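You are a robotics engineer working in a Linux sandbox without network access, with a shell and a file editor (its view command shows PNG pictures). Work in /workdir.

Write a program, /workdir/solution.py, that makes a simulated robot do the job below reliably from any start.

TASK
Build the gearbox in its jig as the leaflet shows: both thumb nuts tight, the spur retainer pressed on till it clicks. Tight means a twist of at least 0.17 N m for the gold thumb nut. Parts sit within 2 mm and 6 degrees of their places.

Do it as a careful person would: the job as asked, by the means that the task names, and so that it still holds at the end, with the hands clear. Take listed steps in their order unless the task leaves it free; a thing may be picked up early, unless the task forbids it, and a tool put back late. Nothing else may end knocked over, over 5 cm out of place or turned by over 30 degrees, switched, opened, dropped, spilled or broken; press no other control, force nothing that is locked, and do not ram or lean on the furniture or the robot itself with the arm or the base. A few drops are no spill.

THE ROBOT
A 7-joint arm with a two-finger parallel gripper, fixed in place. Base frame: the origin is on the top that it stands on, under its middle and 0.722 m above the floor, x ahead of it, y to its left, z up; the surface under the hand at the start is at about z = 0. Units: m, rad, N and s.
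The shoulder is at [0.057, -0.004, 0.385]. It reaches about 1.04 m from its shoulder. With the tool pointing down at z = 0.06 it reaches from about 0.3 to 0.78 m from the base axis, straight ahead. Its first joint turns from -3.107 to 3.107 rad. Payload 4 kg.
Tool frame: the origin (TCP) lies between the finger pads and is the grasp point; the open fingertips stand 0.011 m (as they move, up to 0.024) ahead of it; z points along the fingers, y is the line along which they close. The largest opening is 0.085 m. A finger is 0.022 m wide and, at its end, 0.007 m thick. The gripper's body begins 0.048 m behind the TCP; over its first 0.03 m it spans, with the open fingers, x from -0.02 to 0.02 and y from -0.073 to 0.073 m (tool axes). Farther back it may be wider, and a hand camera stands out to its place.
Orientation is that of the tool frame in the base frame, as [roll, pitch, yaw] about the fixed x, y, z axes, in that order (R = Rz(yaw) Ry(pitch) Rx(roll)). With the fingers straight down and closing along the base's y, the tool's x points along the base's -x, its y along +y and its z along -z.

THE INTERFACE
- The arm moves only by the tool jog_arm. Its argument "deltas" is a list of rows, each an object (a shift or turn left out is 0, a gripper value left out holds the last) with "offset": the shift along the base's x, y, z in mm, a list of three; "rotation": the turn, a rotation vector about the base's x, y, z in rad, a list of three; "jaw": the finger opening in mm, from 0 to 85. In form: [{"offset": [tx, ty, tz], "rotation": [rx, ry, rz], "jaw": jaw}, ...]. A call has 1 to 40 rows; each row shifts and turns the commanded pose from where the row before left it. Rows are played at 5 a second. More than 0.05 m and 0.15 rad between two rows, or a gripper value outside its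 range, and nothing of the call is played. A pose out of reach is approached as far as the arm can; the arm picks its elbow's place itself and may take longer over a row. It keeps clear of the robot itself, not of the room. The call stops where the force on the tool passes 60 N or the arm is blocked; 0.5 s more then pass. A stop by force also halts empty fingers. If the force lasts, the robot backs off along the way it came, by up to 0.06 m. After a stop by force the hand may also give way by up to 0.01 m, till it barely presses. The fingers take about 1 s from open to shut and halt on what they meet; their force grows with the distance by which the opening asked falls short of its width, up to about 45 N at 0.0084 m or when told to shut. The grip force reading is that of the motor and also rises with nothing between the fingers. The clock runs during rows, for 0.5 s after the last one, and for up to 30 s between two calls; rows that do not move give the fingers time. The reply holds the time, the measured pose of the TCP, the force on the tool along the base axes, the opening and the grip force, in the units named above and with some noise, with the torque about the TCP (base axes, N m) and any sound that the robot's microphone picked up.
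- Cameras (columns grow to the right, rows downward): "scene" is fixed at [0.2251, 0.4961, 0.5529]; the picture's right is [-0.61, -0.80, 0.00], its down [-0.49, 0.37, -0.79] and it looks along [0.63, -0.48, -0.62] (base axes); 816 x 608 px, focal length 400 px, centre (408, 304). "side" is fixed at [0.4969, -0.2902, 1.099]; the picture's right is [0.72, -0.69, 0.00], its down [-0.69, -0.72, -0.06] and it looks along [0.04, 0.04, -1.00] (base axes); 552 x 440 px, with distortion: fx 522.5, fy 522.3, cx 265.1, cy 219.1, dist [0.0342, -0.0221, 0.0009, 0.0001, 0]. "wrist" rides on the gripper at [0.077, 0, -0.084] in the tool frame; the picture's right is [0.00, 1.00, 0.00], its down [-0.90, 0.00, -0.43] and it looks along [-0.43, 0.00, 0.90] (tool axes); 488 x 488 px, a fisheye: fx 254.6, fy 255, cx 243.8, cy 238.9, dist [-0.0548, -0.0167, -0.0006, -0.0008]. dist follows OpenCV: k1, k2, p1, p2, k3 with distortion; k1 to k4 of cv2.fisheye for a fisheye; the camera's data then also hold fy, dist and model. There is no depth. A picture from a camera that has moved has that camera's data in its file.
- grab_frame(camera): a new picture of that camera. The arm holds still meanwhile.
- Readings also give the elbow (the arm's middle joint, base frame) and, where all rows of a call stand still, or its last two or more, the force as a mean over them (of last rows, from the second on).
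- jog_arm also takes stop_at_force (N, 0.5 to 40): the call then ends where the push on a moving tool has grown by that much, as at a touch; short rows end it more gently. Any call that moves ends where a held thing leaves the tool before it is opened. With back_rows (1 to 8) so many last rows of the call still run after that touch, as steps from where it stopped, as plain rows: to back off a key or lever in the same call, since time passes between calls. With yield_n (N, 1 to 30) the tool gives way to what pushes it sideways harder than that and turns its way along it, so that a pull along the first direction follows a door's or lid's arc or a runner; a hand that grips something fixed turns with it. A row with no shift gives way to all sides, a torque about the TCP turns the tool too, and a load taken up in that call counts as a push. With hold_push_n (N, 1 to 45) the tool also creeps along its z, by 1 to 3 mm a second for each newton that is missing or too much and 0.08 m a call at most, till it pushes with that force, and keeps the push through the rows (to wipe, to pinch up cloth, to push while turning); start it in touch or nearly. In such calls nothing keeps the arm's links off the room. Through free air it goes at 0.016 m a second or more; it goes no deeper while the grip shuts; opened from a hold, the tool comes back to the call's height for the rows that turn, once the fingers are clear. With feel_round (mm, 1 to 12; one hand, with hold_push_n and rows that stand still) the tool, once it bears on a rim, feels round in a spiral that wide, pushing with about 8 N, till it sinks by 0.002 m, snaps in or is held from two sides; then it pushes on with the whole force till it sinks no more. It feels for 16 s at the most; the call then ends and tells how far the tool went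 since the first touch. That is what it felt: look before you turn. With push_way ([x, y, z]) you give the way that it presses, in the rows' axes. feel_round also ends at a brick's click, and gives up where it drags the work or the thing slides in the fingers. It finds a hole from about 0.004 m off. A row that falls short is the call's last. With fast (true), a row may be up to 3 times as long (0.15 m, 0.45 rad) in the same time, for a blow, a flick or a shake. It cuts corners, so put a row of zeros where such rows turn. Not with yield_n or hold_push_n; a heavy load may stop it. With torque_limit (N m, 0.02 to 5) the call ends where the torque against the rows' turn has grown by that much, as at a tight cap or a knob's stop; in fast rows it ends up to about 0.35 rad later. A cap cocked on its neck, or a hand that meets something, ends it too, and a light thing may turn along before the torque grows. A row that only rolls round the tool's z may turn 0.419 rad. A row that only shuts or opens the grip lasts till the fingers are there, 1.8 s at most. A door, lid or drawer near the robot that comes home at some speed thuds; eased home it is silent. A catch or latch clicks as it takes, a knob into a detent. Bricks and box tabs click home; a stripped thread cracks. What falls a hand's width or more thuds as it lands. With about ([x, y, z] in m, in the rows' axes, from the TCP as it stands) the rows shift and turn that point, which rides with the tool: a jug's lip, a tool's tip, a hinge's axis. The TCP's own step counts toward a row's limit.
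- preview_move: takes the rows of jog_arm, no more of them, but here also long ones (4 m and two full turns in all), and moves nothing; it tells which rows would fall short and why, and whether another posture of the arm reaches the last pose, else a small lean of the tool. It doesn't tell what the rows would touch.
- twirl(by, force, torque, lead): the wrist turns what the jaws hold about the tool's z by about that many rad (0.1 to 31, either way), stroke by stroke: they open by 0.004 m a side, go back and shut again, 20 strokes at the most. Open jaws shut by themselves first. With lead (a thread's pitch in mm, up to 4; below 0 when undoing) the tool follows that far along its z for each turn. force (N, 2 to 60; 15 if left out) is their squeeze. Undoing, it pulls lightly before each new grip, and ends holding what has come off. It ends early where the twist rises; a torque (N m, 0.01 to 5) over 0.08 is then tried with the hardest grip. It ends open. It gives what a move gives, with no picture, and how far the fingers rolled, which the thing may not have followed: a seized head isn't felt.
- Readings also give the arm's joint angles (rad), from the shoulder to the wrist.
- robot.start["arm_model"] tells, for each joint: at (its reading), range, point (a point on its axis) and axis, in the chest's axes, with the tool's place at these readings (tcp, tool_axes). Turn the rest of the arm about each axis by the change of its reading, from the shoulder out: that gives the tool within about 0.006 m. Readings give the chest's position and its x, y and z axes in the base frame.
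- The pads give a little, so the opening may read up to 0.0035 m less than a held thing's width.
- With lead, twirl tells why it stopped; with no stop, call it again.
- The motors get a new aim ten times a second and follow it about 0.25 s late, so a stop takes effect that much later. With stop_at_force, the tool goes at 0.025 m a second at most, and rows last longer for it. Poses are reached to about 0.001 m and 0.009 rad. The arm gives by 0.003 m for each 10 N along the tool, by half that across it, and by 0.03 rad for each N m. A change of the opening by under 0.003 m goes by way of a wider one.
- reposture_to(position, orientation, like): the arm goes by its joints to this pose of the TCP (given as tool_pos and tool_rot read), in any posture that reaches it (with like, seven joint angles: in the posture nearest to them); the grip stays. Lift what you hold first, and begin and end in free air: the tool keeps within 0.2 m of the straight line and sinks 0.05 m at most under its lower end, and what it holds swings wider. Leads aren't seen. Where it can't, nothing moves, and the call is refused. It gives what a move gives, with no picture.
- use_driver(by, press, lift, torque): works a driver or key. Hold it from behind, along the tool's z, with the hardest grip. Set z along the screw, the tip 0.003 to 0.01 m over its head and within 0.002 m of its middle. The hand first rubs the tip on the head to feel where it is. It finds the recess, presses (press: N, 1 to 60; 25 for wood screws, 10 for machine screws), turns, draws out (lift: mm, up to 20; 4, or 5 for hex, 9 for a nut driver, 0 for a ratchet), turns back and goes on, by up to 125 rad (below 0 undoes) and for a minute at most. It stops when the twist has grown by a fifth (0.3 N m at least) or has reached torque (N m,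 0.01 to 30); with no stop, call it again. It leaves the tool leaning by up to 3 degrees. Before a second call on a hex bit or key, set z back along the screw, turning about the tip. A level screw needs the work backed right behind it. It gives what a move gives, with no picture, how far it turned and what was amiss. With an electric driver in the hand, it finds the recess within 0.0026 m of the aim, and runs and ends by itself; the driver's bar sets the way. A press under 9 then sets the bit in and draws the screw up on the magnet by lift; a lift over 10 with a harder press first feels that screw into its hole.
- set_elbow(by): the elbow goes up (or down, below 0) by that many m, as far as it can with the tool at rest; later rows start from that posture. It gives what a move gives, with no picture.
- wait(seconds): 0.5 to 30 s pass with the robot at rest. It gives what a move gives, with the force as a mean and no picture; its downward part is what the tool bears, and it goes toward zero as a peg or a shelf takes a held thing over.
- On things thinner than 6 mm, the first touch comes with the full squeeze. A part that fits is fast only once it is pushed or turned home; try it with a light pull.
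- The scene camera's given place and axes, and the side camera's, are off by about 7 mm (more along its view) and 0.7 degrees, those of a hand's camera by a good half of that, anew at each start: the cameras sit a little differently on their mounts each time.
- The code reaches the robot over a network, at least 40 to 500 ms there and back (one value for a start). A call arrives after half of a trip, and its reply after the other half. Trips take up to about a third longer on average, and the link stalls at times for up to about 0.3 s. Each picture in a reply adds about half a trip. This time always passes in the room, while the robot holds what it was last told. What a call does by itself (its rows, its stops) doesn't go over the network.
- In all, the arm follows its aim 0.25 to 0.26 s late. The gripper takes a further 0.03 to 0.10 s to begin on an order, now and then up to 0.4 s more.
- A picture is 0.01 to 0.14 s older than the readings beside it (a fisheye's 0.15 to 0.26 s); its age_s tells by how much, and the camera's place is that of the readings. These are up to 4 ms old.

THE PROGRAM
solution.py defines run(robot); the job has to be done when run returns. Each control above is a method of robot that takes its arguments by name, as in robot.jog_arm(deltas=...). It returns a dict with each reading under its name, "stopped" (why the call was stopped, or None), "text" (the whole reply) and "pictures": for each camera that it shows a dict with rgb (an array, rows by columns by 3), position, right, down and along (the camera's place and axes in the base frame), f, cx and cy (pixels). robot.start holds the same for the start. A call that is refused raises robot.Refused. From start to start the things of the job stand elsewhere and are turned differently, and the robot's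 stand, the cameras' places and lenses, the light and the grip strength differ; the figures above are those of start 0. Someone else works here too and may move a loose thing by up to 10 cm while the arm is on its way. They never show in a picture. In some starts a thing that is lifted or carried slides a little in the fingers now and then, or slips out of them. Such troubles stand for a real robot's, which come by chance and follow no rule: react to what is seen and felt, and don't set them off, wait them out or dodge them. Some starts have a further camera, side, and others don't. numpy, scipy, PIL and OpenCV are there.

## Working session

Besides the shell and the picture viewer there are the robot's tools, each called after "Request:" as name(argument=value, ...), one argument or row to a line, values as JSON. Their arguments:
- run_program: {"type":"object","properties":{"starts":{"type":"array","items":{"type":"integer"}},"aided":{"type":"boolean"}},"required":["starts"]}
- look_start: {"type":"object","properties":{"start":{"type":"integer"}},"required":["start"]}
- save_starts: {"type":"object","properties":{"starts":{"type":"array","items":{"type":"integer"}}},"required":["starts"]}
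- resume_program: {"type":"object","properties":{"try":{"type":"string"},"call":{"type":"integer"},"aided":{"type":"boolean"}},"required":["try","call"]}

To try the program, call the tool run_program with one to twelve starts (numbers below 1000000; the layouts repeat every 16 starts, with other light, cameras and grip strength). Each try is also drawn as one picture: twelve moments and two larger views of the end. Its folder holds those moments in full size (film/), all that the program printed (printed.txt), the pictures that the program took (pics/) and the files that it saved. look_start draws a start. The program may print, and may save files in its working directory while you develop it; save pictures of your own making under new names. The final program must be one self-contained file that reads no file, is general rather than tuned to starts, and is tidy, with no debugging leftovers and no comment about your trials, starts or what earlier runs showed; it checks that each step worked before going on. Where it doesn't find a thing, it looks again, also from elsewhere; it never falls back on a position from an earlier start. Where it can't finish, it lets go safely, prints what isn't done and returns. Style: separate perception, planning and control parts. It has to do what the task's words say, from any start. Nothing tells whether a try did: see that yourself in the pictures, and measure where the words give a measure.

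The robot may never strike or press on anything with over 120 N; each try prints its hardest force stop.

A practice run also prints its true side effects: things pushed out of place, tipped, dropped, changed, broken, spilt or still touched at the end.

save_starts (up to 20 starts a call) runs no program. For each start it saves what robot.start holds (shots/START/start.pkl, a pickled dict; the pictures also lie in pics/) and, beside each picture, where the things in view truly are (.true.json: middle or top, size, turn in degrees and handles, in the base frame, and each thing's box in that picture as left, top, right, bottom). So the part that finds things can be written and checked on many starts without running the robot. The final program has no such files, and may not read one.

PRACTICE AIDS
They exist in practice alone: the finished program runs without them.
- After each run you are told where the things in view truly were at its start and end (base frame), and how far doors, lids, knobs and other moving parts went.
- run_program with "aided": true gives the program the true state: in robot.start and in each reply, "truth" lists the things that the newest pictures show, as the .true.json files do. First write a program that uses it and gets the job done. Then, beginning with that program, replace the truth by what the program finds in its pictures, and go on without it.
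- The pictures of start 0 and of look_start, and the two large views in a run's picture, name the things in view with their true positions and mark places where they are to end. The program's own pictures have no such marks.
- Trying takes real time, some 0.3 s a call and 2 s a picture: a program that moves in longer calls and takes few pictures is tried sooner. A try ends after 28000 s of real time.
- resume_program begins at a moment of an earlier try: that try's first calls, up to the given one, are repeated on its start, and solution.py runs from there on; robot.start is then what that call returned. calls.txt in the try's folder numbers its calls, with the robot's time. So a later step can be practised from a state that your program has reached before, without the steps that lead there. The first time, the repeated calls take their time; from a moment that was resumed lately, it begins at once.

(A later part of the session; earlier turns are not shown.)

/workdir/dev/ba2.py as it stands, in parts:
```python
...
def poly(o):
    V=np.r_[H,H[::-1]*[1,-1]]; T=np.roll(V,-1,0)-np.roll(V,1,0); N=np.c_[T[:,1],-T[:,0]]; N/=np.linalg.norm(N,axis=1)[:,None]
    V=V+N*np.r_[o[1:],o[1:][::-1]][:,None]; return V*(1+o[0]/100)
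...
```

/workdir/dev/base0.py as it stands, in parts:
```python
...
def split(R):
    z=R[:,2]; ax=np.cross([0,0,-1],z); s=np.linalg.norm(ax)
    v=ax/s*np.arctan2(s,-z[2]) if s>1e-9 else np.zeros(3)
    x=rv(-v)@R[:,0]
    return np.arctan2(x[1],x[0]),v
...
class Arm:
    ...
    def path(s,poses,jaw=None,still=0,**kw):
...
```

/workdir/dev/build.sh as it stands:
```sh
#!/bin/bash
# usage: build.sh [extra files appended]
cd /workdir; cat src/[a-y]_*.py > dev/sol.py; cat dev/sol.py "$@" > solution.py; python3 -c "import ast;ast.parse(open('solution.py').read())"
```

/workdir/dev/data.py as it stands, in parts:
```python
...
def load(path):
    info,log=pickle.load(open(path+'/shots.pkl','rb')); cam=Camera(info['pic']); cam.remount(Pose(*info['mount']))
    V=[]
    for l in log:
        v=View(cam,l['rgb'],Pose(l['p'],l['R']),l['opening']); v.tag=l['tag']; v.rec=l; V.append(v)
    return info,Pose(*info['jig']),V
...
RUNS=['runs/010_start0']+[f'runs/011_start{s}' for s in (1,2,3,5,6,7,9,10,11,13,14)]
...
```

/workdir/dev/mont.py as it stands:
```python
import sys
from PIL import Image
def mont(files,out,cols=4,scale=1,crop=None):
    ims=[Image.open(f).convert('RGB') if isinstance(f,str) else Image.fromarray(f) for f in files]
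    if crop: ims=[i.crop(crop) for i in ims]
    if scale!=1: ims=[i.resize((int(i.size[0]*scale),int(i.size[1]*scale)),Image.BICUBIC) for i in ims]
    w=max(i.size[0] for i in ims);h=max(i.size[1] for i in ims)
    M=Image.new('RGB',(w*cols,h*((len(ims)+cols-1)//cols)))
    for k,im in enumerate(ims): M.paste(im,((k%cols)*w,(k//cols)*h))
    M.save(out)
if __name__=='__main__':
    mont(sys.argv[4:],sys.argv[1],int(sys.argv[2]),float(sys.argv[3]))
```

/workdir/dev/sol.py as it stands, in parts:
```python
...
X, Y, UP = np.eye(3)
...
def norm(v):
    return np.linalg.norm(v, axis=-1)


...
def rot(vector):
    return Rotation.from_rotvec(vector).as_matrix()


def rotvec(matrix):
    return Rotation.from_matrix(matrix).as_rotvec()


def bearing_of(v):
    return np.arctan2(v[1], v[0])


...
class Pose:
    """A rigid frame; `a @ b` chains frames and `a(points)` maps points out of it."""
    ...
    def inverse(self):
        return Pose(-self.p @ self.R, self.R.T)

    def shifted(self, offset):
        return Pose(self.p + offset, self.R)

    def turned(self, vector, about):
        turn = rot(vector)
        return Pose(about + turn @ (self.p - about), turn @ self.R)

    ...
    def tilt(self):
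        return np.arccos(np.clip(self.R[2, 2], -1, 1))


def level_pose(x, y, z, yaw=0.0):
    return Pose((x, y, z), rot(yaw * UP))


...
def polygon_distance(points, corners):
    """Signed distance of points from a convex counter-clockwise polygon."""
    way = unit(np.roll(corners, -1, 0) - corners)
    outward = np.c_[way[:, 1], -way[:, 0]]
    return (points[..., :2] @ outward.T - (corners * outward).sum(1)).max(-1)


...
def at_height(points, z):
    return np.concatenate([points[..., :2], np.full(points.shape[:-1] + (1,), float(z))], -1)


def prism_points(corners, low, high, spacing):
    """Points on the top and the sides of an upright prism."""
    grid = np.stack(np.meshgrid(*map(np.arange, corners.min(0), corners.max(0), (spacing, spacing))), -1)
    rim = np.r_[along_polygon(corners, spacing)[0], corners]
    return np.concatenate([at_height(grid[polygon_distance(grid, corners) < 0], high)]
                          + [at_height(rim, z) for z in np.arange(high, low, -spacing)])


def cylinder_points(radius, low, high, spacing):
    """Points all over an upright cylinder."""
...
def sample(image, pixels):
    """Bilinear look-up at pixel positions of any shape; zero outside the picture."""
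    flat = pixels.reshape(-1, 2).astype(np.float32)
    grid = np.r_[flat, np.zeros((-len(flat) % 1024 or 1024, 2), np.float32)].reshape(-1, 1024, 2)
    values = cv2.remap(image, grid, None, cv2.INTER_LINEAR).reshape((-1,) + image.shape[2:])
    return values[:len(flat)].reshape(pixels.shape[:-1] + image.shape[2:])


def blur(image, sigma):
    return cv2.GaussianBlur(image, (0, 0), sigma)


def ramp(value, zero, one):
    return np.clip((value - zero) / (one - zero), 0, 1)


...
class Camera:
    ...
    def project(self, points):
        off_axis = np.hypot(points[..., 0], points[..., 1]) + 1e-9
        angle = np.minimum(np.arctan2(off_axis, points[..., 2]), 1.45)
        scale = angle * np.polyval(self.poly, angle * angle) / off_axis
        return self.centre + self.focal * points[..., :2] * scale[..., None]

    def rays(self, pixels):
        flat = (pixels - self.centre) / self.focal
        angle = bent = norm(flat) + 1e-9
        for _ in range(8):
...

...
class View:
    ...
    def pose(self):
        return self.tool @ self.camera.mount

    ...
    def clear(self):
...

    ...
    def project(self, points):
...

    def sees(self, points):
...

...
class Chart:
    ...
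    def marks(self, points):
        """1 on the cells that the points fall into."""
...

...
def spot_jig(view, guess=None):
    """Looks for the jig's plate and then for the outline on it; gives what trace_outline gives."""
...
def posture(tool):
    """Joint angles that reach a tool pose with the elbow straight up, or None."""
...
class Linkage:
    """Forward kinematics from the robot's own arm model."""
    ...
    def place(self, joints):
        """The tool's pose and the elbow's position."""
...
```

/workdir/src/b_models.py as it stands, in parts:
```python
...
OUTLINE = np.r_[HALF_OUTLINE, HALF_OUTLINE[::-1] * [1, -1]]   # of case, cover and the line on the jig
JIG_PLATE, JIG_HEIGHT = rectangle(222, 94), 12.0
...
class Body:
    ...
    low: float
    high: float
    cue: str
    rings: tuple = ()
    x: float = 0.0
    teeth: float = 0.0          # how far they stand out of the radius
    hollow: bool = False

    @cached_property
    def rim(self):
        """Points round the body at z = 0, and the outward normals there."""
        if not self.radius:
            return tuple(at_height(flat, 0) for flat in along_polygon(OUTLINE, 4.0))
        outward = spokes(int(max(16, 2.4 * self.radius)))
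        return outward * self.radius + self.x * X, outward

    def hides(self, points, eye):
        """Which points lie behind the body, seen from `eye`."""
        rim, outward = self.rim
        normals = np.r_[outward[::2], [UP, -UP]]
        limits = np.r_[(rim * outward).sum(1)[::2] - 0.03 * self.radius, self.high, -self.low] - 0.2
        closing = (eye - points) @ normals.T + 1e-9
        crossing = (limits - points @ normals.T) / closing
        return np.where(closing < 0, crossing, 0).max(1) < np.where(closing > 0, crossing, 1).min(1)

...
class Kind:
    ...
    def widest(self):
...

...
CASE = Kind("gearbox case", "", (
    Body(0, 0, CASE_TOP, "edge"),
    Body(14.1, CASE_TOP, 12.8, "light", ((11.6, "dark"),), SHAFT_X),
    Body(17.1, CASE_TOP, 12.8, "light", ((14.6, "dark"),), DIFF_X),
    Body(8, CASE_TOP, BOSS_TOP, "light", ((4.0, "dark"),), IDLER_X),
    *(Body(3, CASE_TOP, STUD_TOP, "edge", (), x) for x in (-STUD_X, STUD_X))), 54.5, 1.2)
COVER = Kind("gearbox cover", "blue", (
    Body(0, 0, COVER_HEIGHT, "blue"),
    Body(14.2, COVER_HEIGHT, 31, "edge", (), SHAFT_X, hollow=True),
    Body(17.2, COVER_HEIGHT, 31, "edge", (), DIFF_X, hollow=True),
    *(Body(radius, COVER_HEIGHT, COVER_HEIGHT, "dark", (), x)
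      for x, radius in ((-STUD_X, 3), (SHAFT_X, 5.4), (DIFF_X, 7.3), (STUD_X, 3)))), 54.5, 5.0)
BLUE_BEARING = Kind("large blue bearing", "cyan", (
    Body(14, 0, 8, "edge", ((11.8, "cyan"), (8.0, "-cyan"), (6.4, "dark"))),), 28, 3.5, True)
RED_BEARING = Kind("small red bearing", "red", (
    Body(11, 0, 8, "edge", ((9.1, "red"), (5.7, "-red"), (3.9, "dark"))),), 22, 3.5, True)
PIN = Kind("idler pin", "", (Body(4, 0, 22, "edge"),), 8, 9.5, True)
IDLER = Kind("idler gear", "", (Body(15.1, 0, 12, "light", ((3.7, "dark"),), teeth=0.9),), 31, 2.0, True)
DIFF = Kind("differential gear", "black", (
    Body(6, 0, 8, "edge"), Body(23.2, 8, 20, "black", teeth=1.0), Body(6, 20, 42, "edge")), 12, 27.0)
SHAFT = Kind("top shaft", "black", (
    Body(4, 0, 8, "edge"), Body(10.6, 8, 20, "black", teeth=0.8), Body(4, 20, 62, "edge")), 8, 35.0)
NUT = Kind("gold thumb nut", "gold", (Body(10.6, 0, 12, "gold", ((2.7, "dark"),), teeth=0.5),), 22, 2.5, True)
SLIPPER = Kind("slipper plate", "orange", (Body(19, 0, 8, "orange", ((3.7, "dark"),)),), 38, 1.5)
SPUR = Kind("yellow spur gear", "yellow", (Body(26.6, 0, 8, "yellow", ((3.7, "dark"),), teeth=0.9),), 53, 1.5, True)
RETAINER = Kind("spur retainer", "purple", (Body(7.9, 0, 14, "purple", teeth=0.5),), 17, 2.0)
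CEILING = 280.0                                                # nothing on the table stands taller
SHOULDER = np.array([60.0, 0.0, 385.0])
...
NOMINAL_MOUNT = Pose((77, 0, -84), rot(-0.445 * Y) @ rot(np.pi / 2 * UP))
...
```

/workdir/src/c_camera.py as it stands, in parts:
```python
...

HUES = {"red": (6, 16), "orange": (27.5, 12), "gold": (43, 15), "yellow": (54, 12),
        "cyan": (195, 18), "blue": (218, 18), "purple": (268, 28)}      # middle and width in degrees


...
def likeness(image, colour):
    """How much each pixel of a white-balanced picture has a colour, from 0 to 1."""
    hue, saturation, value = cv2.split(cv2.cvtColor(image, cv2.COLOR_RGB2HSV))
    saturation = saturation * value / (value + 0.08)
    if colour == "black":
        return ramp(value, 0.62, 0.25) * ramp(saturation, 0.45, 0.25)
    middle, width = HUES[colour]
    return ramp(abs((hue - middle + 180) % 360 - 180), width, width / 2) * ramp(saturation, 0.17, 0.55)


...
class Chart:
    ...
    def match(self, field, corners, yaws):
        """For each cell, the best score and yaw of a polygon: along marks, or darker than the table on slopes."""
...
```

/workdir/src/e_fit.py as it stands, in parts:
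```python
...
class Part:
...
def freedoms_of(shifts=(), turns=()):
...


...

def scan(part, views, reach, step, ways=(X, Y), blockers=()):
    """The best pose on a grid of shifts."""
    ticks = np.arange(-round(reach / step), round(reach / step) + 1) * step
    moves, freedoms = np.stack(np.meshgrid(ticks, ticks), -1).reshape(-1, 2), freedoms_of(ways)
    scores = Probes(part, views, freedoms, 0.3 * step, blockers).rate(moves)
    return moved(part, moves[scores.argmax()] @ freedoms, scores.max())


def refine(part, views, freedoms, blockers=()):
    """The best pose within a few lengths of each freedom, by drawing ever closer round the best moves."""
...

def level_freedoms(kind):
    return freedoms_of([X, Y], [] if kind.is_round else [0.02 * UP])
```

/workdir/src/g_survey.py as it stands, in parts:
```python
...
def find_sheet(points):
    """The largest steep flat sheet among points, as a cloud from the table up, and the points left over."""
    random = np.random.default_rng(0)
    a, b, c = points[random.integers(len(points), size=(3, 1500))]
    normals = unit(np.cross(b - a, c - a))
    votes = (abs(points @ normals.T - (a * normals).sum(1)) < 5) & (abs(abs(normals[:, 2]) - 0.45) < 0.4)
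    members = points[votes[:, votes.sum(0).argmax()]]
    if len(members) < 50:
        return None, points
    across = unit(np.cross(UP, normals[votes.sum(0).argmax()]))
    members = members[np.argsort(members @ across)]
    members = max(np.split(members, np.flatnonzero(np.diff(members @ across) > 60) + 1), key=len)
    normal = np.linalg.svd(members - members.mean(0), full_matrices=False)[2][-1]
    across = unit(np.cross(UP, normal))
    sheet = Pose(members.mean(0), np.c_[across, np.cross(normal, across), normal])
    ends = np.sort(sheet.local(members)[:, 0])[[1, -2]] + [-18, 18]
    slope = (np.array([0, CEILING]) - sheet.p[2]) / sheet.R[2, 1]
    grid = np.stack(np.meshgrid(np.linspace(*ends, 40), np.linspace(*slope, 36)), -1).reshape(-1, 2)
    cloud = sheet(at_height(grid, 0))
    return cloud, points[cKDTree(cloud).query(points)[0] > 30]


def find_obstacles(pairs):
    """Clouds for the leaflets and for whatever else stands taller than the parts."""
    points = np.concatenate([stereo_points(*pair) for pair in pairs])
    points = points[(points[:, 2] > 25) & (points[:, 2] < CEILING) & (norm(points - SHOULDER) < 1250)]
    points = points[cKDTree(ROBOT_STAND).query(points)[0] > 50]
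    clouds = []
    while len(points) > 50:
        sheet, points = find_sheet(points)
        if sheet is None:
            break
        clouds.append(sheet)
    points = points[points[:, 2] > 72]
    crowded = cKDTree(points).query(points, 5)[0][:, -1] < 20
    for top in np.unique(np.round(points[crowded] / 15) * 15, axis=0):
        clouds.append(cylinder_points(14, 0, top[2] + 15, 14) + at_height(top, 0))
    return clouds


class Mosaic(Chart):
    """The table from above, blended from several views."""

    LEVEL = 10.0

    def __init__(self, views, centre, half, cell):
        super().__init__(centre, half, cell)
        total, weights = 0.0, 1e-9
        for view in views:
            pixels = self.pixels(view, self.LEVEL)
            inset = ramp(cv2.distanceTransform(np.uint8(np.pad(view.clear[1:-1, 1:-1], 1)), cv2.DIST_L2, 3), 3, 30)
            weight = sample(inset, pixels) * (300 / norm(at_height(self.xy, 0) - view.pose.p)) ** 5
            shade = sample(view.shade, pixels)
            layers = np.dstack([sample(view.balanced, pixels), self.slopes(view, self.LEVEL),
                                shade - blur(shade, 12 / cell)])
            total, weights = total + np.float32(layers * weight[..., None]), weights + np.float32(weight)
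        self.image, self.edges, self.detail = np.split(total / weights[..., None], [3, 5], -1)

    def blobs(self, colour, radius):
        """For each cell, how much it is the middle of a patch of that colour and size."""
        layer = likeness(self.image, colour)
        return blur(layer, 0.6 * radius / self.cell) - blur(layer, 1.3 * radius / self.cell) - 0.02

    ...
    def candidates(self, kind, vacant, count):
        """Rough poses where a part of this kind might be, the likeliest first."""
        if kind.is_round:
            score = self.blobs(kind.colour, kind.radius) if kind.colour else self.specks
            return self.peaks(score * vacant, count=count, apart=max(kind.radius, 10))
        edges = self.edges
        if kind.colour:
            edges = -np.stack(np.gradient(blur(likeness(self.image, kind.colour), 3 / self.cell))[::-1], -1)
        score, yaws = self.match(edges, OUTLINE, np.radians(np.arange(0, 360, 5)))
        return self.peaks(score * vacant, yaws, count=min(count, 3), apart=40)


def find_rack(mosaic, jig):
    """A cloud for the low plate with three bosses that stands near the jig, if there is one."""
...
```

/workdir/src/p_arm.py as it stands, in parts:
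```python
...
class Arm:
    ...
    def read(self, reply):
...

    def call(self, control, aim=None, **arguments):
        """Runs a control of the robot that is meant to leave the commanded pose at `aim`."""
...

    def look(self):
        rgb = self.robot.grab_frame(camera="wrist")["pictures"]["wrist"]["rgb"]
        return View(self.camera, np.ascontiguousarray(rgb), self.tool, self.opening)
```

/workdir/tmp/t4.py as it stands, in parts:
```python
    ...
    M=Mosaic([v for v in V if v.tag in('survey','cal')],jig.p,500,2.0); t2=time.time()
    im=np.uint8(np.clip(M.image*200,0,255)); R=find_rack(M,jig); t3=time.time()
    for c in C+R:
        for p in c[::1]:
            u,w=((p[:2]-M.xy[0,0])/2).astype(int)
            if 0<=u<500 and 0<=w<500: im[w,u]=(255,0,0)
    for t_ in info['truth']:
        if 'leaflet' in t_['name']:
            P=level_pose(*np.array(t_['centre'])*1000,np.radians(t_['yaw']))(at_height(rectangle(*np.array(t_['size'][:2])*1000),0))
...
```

```bash
cd /workdir && cat > tmp/t8.py <<'E'
import sys,os; sys.path.insert(0,'dev')
from data import *
if not os.path.exists('tmp/traces.pkl'):
    out={}
    for r in RUNS:
        info,jig,V=load(r); out[r]=[(i,spot_jig(v,jig)[:2]) for i,v in enumerate(V)]
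    pickle.dump(out,open('tmp/traces.pkl','wb'))
TR=pickle.load(open('tmp/traces.pkl','rb'))
for r in RUNS:
    info,jig,V=load(r); cam=V[0].camera; tr=[(V[i],px[::3]) for i,(sh,px) in TR[r] if sh>.7 and V[i].tag!='first']
    f0,c0,p0=cam.focal.copy(),cam.centre.copy(),cam.poly.copy()
    def res(x,per=False):
        cam.focal=f0*(1+x[9]/100+np.array([1,-1])*x[10]/100); cam.centre=c0+x[11:13]; cam.poly=p0+[0,0,0,x[13]/100,0]
        mount=NOMINAL_MOUNT@Pose(x[:3],rot(x[3:6]/1000)); plate=jig@level_pose(x[6],x[7],0,x[8]/100); E=[]
        for v,px in tr:
            az=rot(bearing_of(v.tool.p-SHOULDER)*UP)
            eye=plate.inverse()@v.tool.turned(az@[x[14],x[15],0]/1000,v.tool.p)@mount; way=cam.rays(px)@eye.R.T
            P=eye.p-way*(eye.p[2]/way[:,2:]); E.append(polygon_distance(P,OUTLINE)*150/norm(eye.p))
        return np.concatenate(E+[.02*x])
    o=[]
    for free in ([],[9],[9,10,11,12,13],[14,15],[9,10,11,12,13,14,15]):
        idx=list(range(9))+free
        def g(y): x=np.zeros(16); x[idx]=y; return res(x)
        f=least_squares(g,np.zeros(len(idx))); o.append('%.3f'%f.fun.std())
    print(r[-7:],len(tr),*o,f.x[:6].round(1),f.x[9:].round(1))
E
python3 tmp/t8.py
```

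```text
_start0 18 0.195 0.191 0.180 0.170 0.159 [-3.7 -1.1 -8.1 -1.5  4.8  2.7] [ 0.1  0.1  0.6 -0.5 -0.2 -2.3  1.9]
_start1 18 0.146 0.146 0.138 0.142 0.136 [ 1.9  1.8 -7.8 -6.4  4.7 -1.7] [ 0.1  0.   0.2  0.4 -0.1  0.5  0.4]
_start2 18 0.148 0.143 0.141 0.147 0.141 [-4.  -3.7 -1.4 -5.   6.9 -1.1] [-0.2  0.   0.5 -0.1 -0.   0.  -0.5]
_start3 19 0.141 0.141 0.138 0.141 0.137 [ 1.2 -3.2 -1.6  7.1  2.9 -1.3] [-0.2  0.1  0.1 -0.8  0.   0.1 -0.5]
_start5 16 0.150 0.143 0.142 0.150 0.141 [-3.5  2.5  7.3  2.3  7.4  4.8] [-0.3  0.   0.9 -0.5  0.  -0.4 -0.2]
_start6 21 0.215 0.209 0.202 0.208 0.195 [ 2.4  0.6  2.4  1.1 10.5  9.5] [ 0.1  0.1  1.3 -0.1 -0.3  1.2 -1.7]
_start7 17 0.223 0.223 0.197 0.217 0.190 [ 1.5  0.8 -4.4 15.2 11.9  9.4] [-0.5  0.2  2.  -2.3  0.3  0.1  2. ]
_start9 22 0.218 0.215 0.205 0.214 0.204 [-2.5  1.3  5.1  5.4  4.1  1.8] [-0.  -0.  -0.3 -1.1 -0.3 -0.4 -0.4]
start10 18 0.194 0.183 0.179 0.185 0.168 [-0.2  1.   2.3 -0.2  2.7 -1.3] [-0.3  0.   0.9  0.2 -0.1 -1.8 -1.1]
start11 18 0.392 0.390 0.360 0.390 0.358 [ -1.9  -2.9 -10.4   2.6   7.3  -0.3] [-0.5  0.4  0.2 -3.1  0.2 -0.4 -1.3]
start13 19 0.142 0.135 0.132 0.141 0.132 [ 0.6  3.9  3.1 -4.  -2.4  2.6] [-0.1 -0.  -1.3  0.4 -0.2  0.   0.5]
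start14 17 0.207 0.195 0.182 0.206 0.181 [ 2.5  2.8  1.5  1.5  6.1 -5.9] [-0.1 -0.2  0.6  0.8  0.  -0.7 -1. ]
```

```bash
cd /workdir && cat > tmp/t9.py <<'E'
import sys,os; sys.path.insert(0,'dev')
from data import *
TR=pickle.load(open('tmp/traces.pkl','rb'))
K=Linkage(pickle.load(open(f'shots/0/start.pkl','rb')))
for r in RUNS:
    info,jig,V=load(r); cam=V[0].camera
    tr=[]
    for i,(sh,px) in TR[r]:
        q,q0=posture(V[i].tool),posture(V[i-1].tool)
        if sh>.7 and V[i].tag not in('first','sweep') and q is not None and q0 is not None:
            T0=K.place(q)[0]; J=[]
            for k in range(7):
                T=K.place(q+np.eye(7)[k]*1e-3)[0]; J.append(np.r_[T.p-T0.p,rotvec(T.R@T0.R.T)])
            tr.append((V[i],px[::3],np.array(J),np.tanh((q-q0)/.01),q))
    def res(x):
        mount=NOMINAL_MOUNT@Pose(x[:3],rot(x[3:6]/1000)); plate=jig@level_pose(x[6],x[7],0,x[8]/100); E=[]
        for v,px,J,s,q in tr:
            d=(x[9:16]*s+x[16:23]+x[23:30]*np.sin(q)+x[30:37]*np.cos(q))@J
            eye=plate.inverse()@v.tool.turned(d[3:],v.tool.p).shifted(d[:3])@mount; way=cam.rays(px)@eye.R.T
            P=eye.p-way*(eye.p[2]/way[:,2:]); E.append(polygon_distance(P,OUTLINE)*150/norm(eye.p))
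        return np.concatenate(E+[.02*x[:9],.2*x[9:]])
    o=[];X_=[]
    for free in ([],range(9,16),range(16,23),range(9,23),range(9,37)):
        idx=list(range(9))+list(free)
        def g(y): x=np.zeros(37); x[idx]=y; return res(x)
        f=least_squares(g,np.zeros(len(idx))); o.append('%.3f'%f.fun.std()); X_.append(f.x)
    print(r[-7:],len(tr),*o,X_[3][9:16].round(1),X_[3][16:].round(1))
E
python3 tmp/t9.py
```

```text
_start0 18 0.194 0.180 0.172 0.165 0.151 [-0.1  0.2 -0.  -0.1  0.8 -0.1 -0.1] [-0.2 -0.8  0.9 -1.7  1.6  2.4  0.1]
_start1 18 0.145 0.140 0.139 0.136 0.127 [-0.1 -0.1  0.  -0.1 -0.3 -0.3  0.1] [-0.1  0.4 -1.   0.2  0.   0.1  0. ]
_start2 16 0.148 0.141 0.145 0.140 0.134 [ 0.  -0.2 -0.  -0.2  0.3 -0.1  0.7] [ 0.   0.2 -0.3 -0.   0.5 -0.4  0. ]
_start3 18 0.140 0.136 0.139 0.132 0.126 [-0.1  0.2  0.   0.2  0.5  0.1 -0.1] [ 0.  -0.1 -1.5 -1.  -0.7  0.6  0. ]
_start5 15 0.149 0.140 0.144 0.137 0.133 [-0.1 -0.1 -0.   0.1  0.4  0.2 -0.4] [ 0.2  2.   0.1  0.1 -0.1 -1.  -0.1]
_start6 21 0.214 0.198 0.198 0.186 0.180 [-0.  -0.   0.  -0.3 -0.1 -0.6 -1. ] [-0.3  3.2  2.1 -1.6 -0.6  0.8  0. ]
_start7 17 0.222 0.206 0.211 0.190 0.171 [ 0.5 -0.3 -0.  -0.4  0.  -0.4  0.7] [-0.4  0.4 -0.2  0.9  0.9  1.8  0.3]
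_start9 20 0.218 0.200 0.201 0.180 0.168 [-0.6 -0.2 -0.  -0.1  2.8  0.2  1.1] [ 0.6  3.7  4.1 -1.8 -0.1 -0.3 -0.3]
start10 18 0.193 0.164 0.168 0.140 0.137 [-0.8 -0.1 -0.   0.1 -2.  -0.1 -0.6] [ 0.2  1.1  1.2 -3.7  0.1  1.2 -0.1]
start11 16 0.398 0.302 0.396 0.242 0.208 [ 0.6 -0.3  0.  -1.2 -2.4 -1.7  2.4] [-0.1 -5.8  1.7  1.8  1.1  4.  -0. ]
start13 18 0.141 0.140 0.136 0.131 0.119 [ 0.2  0.3  0.   0.1 -0.   0.2 -0.3] [ 0.   2.6 -0.8 -2.6  0.6  1.3 -0.1]
start14 15 0.204 0.185 0.187 0.165 0.149 [-0.1 -0.6  0.  -0.4 -3.   0.3 -1.1] [ 0.1  6.   3.9 -2.4 -0.9 -0.8 -0. ]
```

```bash
cd /workdir && python3 - <<'E'
import sys,os; sys.path.insert(0,'dev')
from data import *
for r,e in zip(RUNS,[.195,.146,.148,.141,.150,.215,.223,.218,.194,.392,.142,.207]):
    L=[l.split() for l in open(r+'/calls.txt') if l[0].isdigit()]; t=[float(l[1]) for l in L]
    d=[t[i]-t[i-1] for i in range(1,len(L)) if L[i][3]=='grab_frame']
    info,_,_=load(r); print(r[-7:],e,'latency %.2f'%np.mean(d),'age',info['pic'].get('age_s'))
E
```

```text
_start0 0.195 latency 0.39 age 0.181
_start1 0.146 latency 0.16 age 0.213
_start2 0.148 latency 0.19 age 0.193
_start3 0.141 latency 0.28 age 0.205
_start5 0.15 latency 0.14 age 0.175
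_start6 0.215 latency 0.08 age 0.233
_start7 0.223 latency 0.07 age 0.225
_start9 0.218 latency 0.08 age 0.21
start10 0.194 latency 0.06 age 0.199
start11 0.392 latency 0.04 age 0.229
start13 0.142 latency 0.20 age 0.221
start14 0.207 latency 0.04 age 0.161
```

```bash
cd /workdir && python3 - <<'E'
s=open('src/g_survey.py').read()
s=s.replace('''    def __init__(self, views, centre, half, cell):
        super().__init__(centre, half, cell)
        total, weights = 0.0, 1e-9
        for view in views:
            pixels = self.pixels(view, self.LEVEL)
            inset = ramp(cv2.distanceTransform(np.uint8(np.pad(view.clear[1:-1, 1:-1], 1)), cv2.DIST_L2, 3), 3, 30)
            weight = sample(inset, pixels) * (300 / norm(at_height(self.xy, 0) - view.pose.p)) ** 5
''','''    def __init__(self, views, obstacles, centre, half):
        super().__init__(centre, half, 2.0)
        total, weights = 0.0, 1e-9
        for view in views:
            pixels = self.pixels(view, self.LEVEL)
            weight = sample(table_pixels(view, obstacles), pixels)
            weight *= (300 / norm(at_height(self.xy, 0) - view.pose.p)) ** 5
''').replace("blur(shade, 12 / cell)","blur(shade, 12 / self.cell)")
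s=s.replace('''class Mosaic(Chart):''','''def table_pixels(view, obstacles):
    """1 where a view shows neither the hand nor an obstacle, fading toward them."""
    mask = np.uint8(np.pad(view.clear[1:-1, 1:-1], 1))
    for pixel, distance in zip(view.project(obstacles).astype(int).tolist(), norm(obstacles - view.pose.p)):
        cv2.circle(mask, pixel, int(8 * view.camera.focal[0] / distance) + 1, 0, -1)
    return ramp(cv2.distanceTransform(mask, cv2.DIST_L2, 3), 1, 25)


class Mosaic(Chart):''')
s=s.replace("return cloud, points[cKDTree(cloud).query(points)[0] > 30]","return cloud, points[cKDTree(cloud).query(points)[0] > 50]")
s=s.replace("(points[:, 2] > 25) & (points[:, 2] < CEILING)","(points[:, 2] > 72) & (points[:, 2] < CEILING - 20)").replace("    points = points[points[:, 2] > 72]\n","")
s=s.replace("query(points, 5)[0][:, -1] < 20","query(points, 3)[0][:, -1] < 22")
s=s.replace("len(members) < 50","len(members) < 30 or np.ptp(members[:, 2]) < 70").replace("len(points) > 50","len(points) > 30")
open('src/g_survey.py','w').write(s)
s=open('src/p_arm.py').read()
s=s.replace('''    def look(self):
''','''    def look(self):
        self.call("wait", self.aim, seconds=0.5)
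''')
open('src/p_arm.py','w').write(s)
s=open('src/e_fit.py').read()
a=s.index('def level_freedoms')
s=s[:a]+'''def level_freedoms(kind):
    return freedoms_of([X, Y], [] if kind.is_round else [0.02 * UP])


def nearest_views(views, point, count):
    return sorted((view for view in views if view.sees(point)), key=lambda view: norm(view.pose.p - point))[:count]


def fit_level(part, views, reach, blockers=()):
    """The part's best place within `reach`, at its present height and tilt."""
    step = max(min(norm(view.pose.p - part.middle) for view in views) / 170, reach / 14)
    turns = [0.0] if part.kind.is_round else np.linspace(-1, 1, 5) * reach / 150
    rough = max((scan(Part(part.kind, part.pose.turned(turn * UP, part.middle)), views, reach, step, blockers)
                 for turn in turns), key=lambda fit: fit.score)
    return refine(rough, views, level_freedoms(part.kind), blockers)


def resting(kind, place, bearing, tilt):
    """The part with its middle over a place, tipped toward a bearing and touching the level of that place."""
    axes = rot(bearing * UP) @ rot(tilt * Y)
    return Part(kind, Pose(at_height(place - axes @ kind.middle, place[2] - (kind.cloud @ axes[2]).min()), axes))


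def fit_tipped(kind, place, views, reach, blockers=()):
    """The best pose of a round part that leans on something or lies on its side."""
    tilts = sorted({0.4, 0.8, kind.lying_tilt})
    guesses = [resting(kind, place, bearing, tilt) for tilt in tilts
               for bearing in np.linspace(0, 2 * np.pi, int(6 + kind.height * np.sin(tilt) / 2.5), endpoint=False)]
    rough = sorted((scan(guess, views, reach, reach / 8, blockers) for guess in guesses), key=lambda fit: -fit.score)
    return max((fit_freely(fit, views, blockers) for fit in rough[:3]), key=lambda fit: fit.score)


def fit_freely(part, views, blockers=()):
    """Refines a pose in place, height and tilt, which takes views from more than one side."""
    turns = part.pose.R.T[:2 if part.kind.is_round else 3] * 2 / max(part.kind.radius, 0.6 * part.kind.height)
    for scale in (1.5, 0.7):
        part = refine(part, views, scale * freedoms_of(np.eye(3), turns), blockers)
    return part


'''
s=s.replace("def scan(part, views, reach, step, ways=(X, Y), blockers=()):","def scan(part, views, reach, step, blockers=(), ways=(X, Y)):")
open('src/e_fit.py','w').write(s)
s=open('src/b_models.py').read()
s=s.replace('''    @cached_property
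    def cloud(self):
        return np.concatenate([cylinder_points(b.r''','''    @cached_property
    def lying_tilt(self):
        """The tilt of its axis when it has fallen over."""
        top = self.bodies[-1]
        return np.pi / 2 + np.arctan2(self.widest.radius - top.radius, top.high - self.widest.high)

    @cached_property
    def cloud(self):
        return np.concatenate([cylinder_points(b.r''')
open('src/b_models.py','w').write(s)
E
dev/build.sh; cat > tmp/t10.py <<'E'
import sys; sys.path.insert(0,'dev')
from data import *
for r in RUNS:
    info,jig,V=load(r); t0=time.time()
    pairs=[(v,V[i+1]) for i,v in enumerate(V) if v.tag=='survey']; S=[v for v in V if v.tag in('survey','cal')]
    O=np.concatenate(find_obstacles(pairs)); M=Mosaic(S,O,jig.p,500); rack=find_rack(M,jig)
    taken=[O]; o=[]
    for kind in (COVER,SPUR,SLIPPER,BLUE_BEARING,RED_BEARING,RETAINER,NUT,DIFF,SHAFT,CASE,IDLER,PIN):
        if kind is CASE: taken+=rack+[jig(prism_points(JIG_PLATE,-1,0,4))]
        vacant=cv2.dilate(M.marks(np.concatenate(taken)),np.ones((3,3)))==0
        T=[np.array(t['centre'])*1000 for t in info['truth'] if t['name']==kind.name]
        F=[]
        for k,p in enumerate(M.candidates(kind,vacant,6 if kind.colour else 30)):
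            vs=nearest_views(S,p.p,3)
            if not vs: continue
            f=fit_level(Part(kind,p),vs,8 if kind.is_round else 20); F.append((f.score,k,min(norm((f.pose.p-c)[:2]) for c in T)<15,f))
        F.sort(key=lambda a:-a[0]); n=2 if kind in(NUT,BLUE_BEARING,RED_BEARING) else 1
        taken+=[f[3].cloud for f in F[:n]]
        o.append(kind.name.split()[-2][:4]+kind.name.split()[-1][:2]+' '+' '.join('%d%s%s'%(f[0]*100,'#%d'%f[1] if f[1]>=n and f[2] else '','' if f[2] else 'x') for f in F[:n+1]))
    print(r[-7:],' | '.join(o),'%.0fs'%(time.time()-t0))
E
python3 tmp/t10.py
```

```text
_start0 gearco 58 9x | spurge 64 12x | slippl 64 8x | bluebe 48 44 | redbe 62#3 48#4 21x | spurre 62 | thumnu 63 59 21x | diffge 53 25x | topsh 62 35x | gearca 55#2 20x | idlege 62 29x | idlepi 55x 55x 11s
_start1 gearco 61 14x | spurge 63 13x | slippl 63 4x | bluebe 56 53 16x | redbe 47 37 | spurre 57 | thumnu 68 62#2 49x | diffge 51 24x | topsh 60 20x | gearca 56#1 18x | idlege 59 31x | idlepi 65x 64x 10s
_start2 gearco 59 12x | spurge 44 15x | slippl 56 13x | bluebe 56 49 | redbe 44#2 20x 19x | spurre 45 | thumnu 66 60 20x | diffge 48 21x | topsh 58 26x | gearca 53#1 21x | idlege 64 29x | idlepi 56x 54x 12s
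_start3 gearco 59 13x | spurge 61 15x | slippl 52 | bluebe 60 40 17x | redbe 60 52 | spurre 46 | thumnu 59 51 21x | diffge 31 20x | topsh 59 23x | gearca 16x 13x | idlege 59 26x | idlepi 64x 62x 13s
_start5 gearco 63 9x | spurge 73 14x | slippl 54 | bluebe 42 32 | redbe 40 20x | spurre 38 | thumnu 59 54 19x | diffge 46 24x | topsh 40 18x | gearca 55#1 24x | idlege 62#3 43x | idlepi 60x 56x 13s
_start6 gearco 59 11x | spurge 35 | slippl 47 15x | bluebe 54 33#2 14x | redbe 64 35 | spurre 45 | thumnu 62 20x 17x | diffge 55 19x | topsh 43 16x | gearca 47 16x | idlege 55#1 43x | idlepi 63x 62x 13s
_start7 gearco 56 7x | spurge 58 14x | slippl 60 | bluebe 56 37 | redbe 43 35 | spurre 40 | thumnu 70 66 11x | diffge 49#5 15x | topsh 56 20x | gearca 53 18x | idlege 56 18x | idlepi 51x 51x 12s
_start9 gearco 62 22x | spurge 68 | slippl 59 17x | bluebe 61 37#2 25x | redbe 52 | spurre 44 | thumnu 66 52 15x | diffge 42 16x | topsh 33x 31x | gearca 53 21x | idlege 66 29x | idlepi 69x 67x 11s
start10 gearco 58 8x | spurge 67 | slippl 50 4x | bluebe 44 37 12x | redbe 44 9x 9x | spurre 41 | thumnu 57 56 11x | diffge 43 17x | topsh 59 25x | gearca 19x 14x | idlege 57 20x | idlepi 56x 53x 12s
start11 gearco 49 7x | spurge 61 13x | slippl 40 5x | bluebe 57 41 | redbe 34#2 23x 21x | spurre 50 | thumnu 63 55 23x | diffge 30 22x | topsh 33 20x | gearca 44#1 20x | idlege 57#5 27x | idlepi 58x 57x 11s
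start13 gearco 57 20x | spurge 67 | slippl 53 14x | bluebe 51 47 23x | redbe 38 34 | spurre 47 | thumnu 59 37 12x | diffge 34 18x | topsh 41 14x | gearca 53 23x | idlege 57 26x | idlepi 67x 63x 11s
start14 gearco 56 10x | spurge 62 13x | slippl 49 15x | bluebe 61 51 | redbe 42 32#3 22x | spurre 40 | thumnu 46 43 17x | diffge 49 17x | topsh 46 22x | gearca 53#2 23x | idlege 61 28x | idlepi 57x 55x 12s
```

```bash
cd /workdir && python3 - <<'E'
s=open('src/c_camera.py').read()
s=s.replace('''HUES = {"red": (6, 16), "orange": (27.5, 12), "gold": (43, 15), "yellow": (54, 12),
        "cyan": (195, 18), "blue": (218, 18), "purple": (268, 28)}      # middle and width in degrees
''','''# For each colour: its hue and the spread of it in degrees, and the least saturation that counts.
HUES = {"red": (4, 20, 0.08), "orange": (27.5, 12, 0.15), "gold": (43, 18, 0.15), "yellow": (54, 12, 0.17),
        "cyan": (193, 22, 0.08), "blue": (218, 18, 0.2), "purple": (272, 32, 0.1)}
''')
s=s.replace('''    middle, width = HUES[colour]
    return ramp(abs((hue - middle + 180) % 360 - 180), width, width / 2) * ramp(saturation, 0.17, 0.55)''','''    middle, spread, least = HUES[colour]
    return ramp(abs((hue - middle + 180) % 360 - 180), spread, spread / 2) * ramp(saturation, least, least + 0.45)''')
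open('src/c_camera.py','w').write(s)
s=open('src/g_survey.py').read()
s=s.replace("return blur(layer, 0.6 * radius / self.cell) - blur(layer, 1.3 * radius / self.cell) - 0.02","return blur(layer, 0.7 * radius / self.cell) - blur(layer, 1.6 * radius / self.cell) - 0.01")
s=s.replace("score, yaws = self.match(edges, OUTLINE,","score, yaws = self.match(edges * vacant[..., None], OUTLINE,").replace("min(count, 3)","min(count, 4)")
open('src/g_survey.py','w').write(s)
s=open('tmp/t10.py').read()
s=s.replace("np.ones((3,3))","np.ones((5,5))").replace("for r in RUNS:","ims=[]\nfor r in RUNS:")
s+='''
    im=np.uint8(np.clip(M.image*200,0,255))
    for f in F[:10]+[f for f in F if f[2]]:
        u=tuple(int(a) for a in (f[3].pose.p[:2]-M.xy[0,0])/2); cv2.circle(im,u,7,(0,200,0) if f[2] else (255,0,0)); cv2.putText(im,'%d'%(f[0]*100),(u[0]+6,u[1]),0,.4,(0,0,255))
    cv2.circle(im,tuple(int(a) for a in (T[0][:2]-M.xy[0,0])/2),12,(255,0,255)); ims.append(im)
mont([ims[i] for i in (0,1,3,5,7,8)],'tmp/m.png',3)
'''
open('tmp/t10.py','w').write(s)
E
dev/build.sh; python3 tmp/t10.py
```

```text
_start0 gearco 56 5x | spurge 64 12x | slippl 61 8x | bluebe 50 49 13x | redbe 60 49#3 22x | spurre 64 | thumnu 60 56 21x | diffge 53#1 25x | topsh 62#2 34x | gearca 55 23x | idlege 62 24x | idlepi 63x 55x 13s
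_start1 gearco 56 15x | spurge 61 13x | slippl 60 2x | bluebe 56 52 15x | redbe 46 39 16x | spurre 60 | thumnu 65 59#2 46x | diffge 51 23x | topsh 60 24x | gearca 56 18x | idlege 59 23x | idlepi 59#8 57x 13s
_start2 gearco 55 12x | spurge 40 15x | slippl 53 19x | bluebe 55 50 | redbe 45#2 36#3 20x | spurre 50 | thumnu 64 59 19x | diffge 48 21x | topsh 58 25x | gearca 53 22x | idlege 64 35x | idlepi 70x 58x 14s
_start3 gearco 55 12x | spurge 61 15x | slippl 51 | bluebe 58 44 19x | redbe 58 51 23x | spurre 51 | thumnu 57 49 21x | diffge 31 14x | topsh 59 23x | gearca 40#1 16x | idlege 59 26x | idlepi 64x 62x 13s
_start5 gearco 59 9x | spurge 71 14x | slippl 51 3x | bluebe 42 36 15x | redbe 47 32#2 22x | spurre 44 | thumnu 57 52 18x | diffge 46 32x | topsh 40#1 13x | gearca 55#1 24x | idlege 62#2 43x | idlepi 60x 56x 15s
_start6 gearco 56 12x | spurge 32 | slippl 45 15x | bluebe 54 37 14x | redbe 61 37 14x | spurre 49 | thumnu 60 43 20x | diffge 55#2 19x | topsh 43 26x | gearca 47 16x | idlege 55#1 43x | idlepi 63x 62x 15s
_start7 gearco 53 5x | spurge 59 14x | slippl 56 | bluebe 57 41 | redbe 44 40 | spurre 44 | thumnu 67 63 7x | diffge 15x 7x | topsh 56#2 32x | gearca 54 16x | idlege 56 17x | idlepi 59x 57x 13s
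_start9 gearco 58 26x | spurge 64 | slippl 56 17x | bluebe 58 43#2 25x | redbe 51 35#2 18x | spurre 49 | thumnu 63 55 14x | diffge 42 16x | topsh 33x 26x | gearca 53 21x | idlege 66 29x | idlepi 69x 67x 12s
start10 gearco 52 8x | spurge 64 | slippl 49 3x | bluebe 44 38 21x | redbe 44 10x 8x | spurre 46 | thumnu 54 54 11x | diffge 43#1 23x | topsh 59#1 27x | gearca 47 14x | idlege 57 26x | idlepi 58x 56x 13s
start11 gearco 46 8x | spurge 61 13x | slippl 40 4x | bluebe 57 46 14x | redbe 36#3 36#2 23x | spurre 54 | thumnu 60 54 23x | diffge 30#1 24x | topsh 33#2 20x | gearca 44 20x | idlege 57#2 27x | idlepi 61x 58x 14s
start13 gearco 54 27x | spurge 67 | slippl 51 14x | bluebe 53 48 25x | redbe 40 39 20x | spurre 51 | thumnu 56 38 17x | diffge 34#1 18x | topsh 41 25x | gearca 53 23x | idlege 57 26x | idlepi 67x 63x 13s
start14 gearco 52 11x | spurge 60 13x | slippl 46 15x | bluebe 59 51 | redbe 43 34#3 23x | spurre 45 | thumnu 45 42 | diffge 49 26x | topsh 46#2 24x | gearca 53#1 23x | idlege 61 28x | idlepi 55x 55x 14s
```

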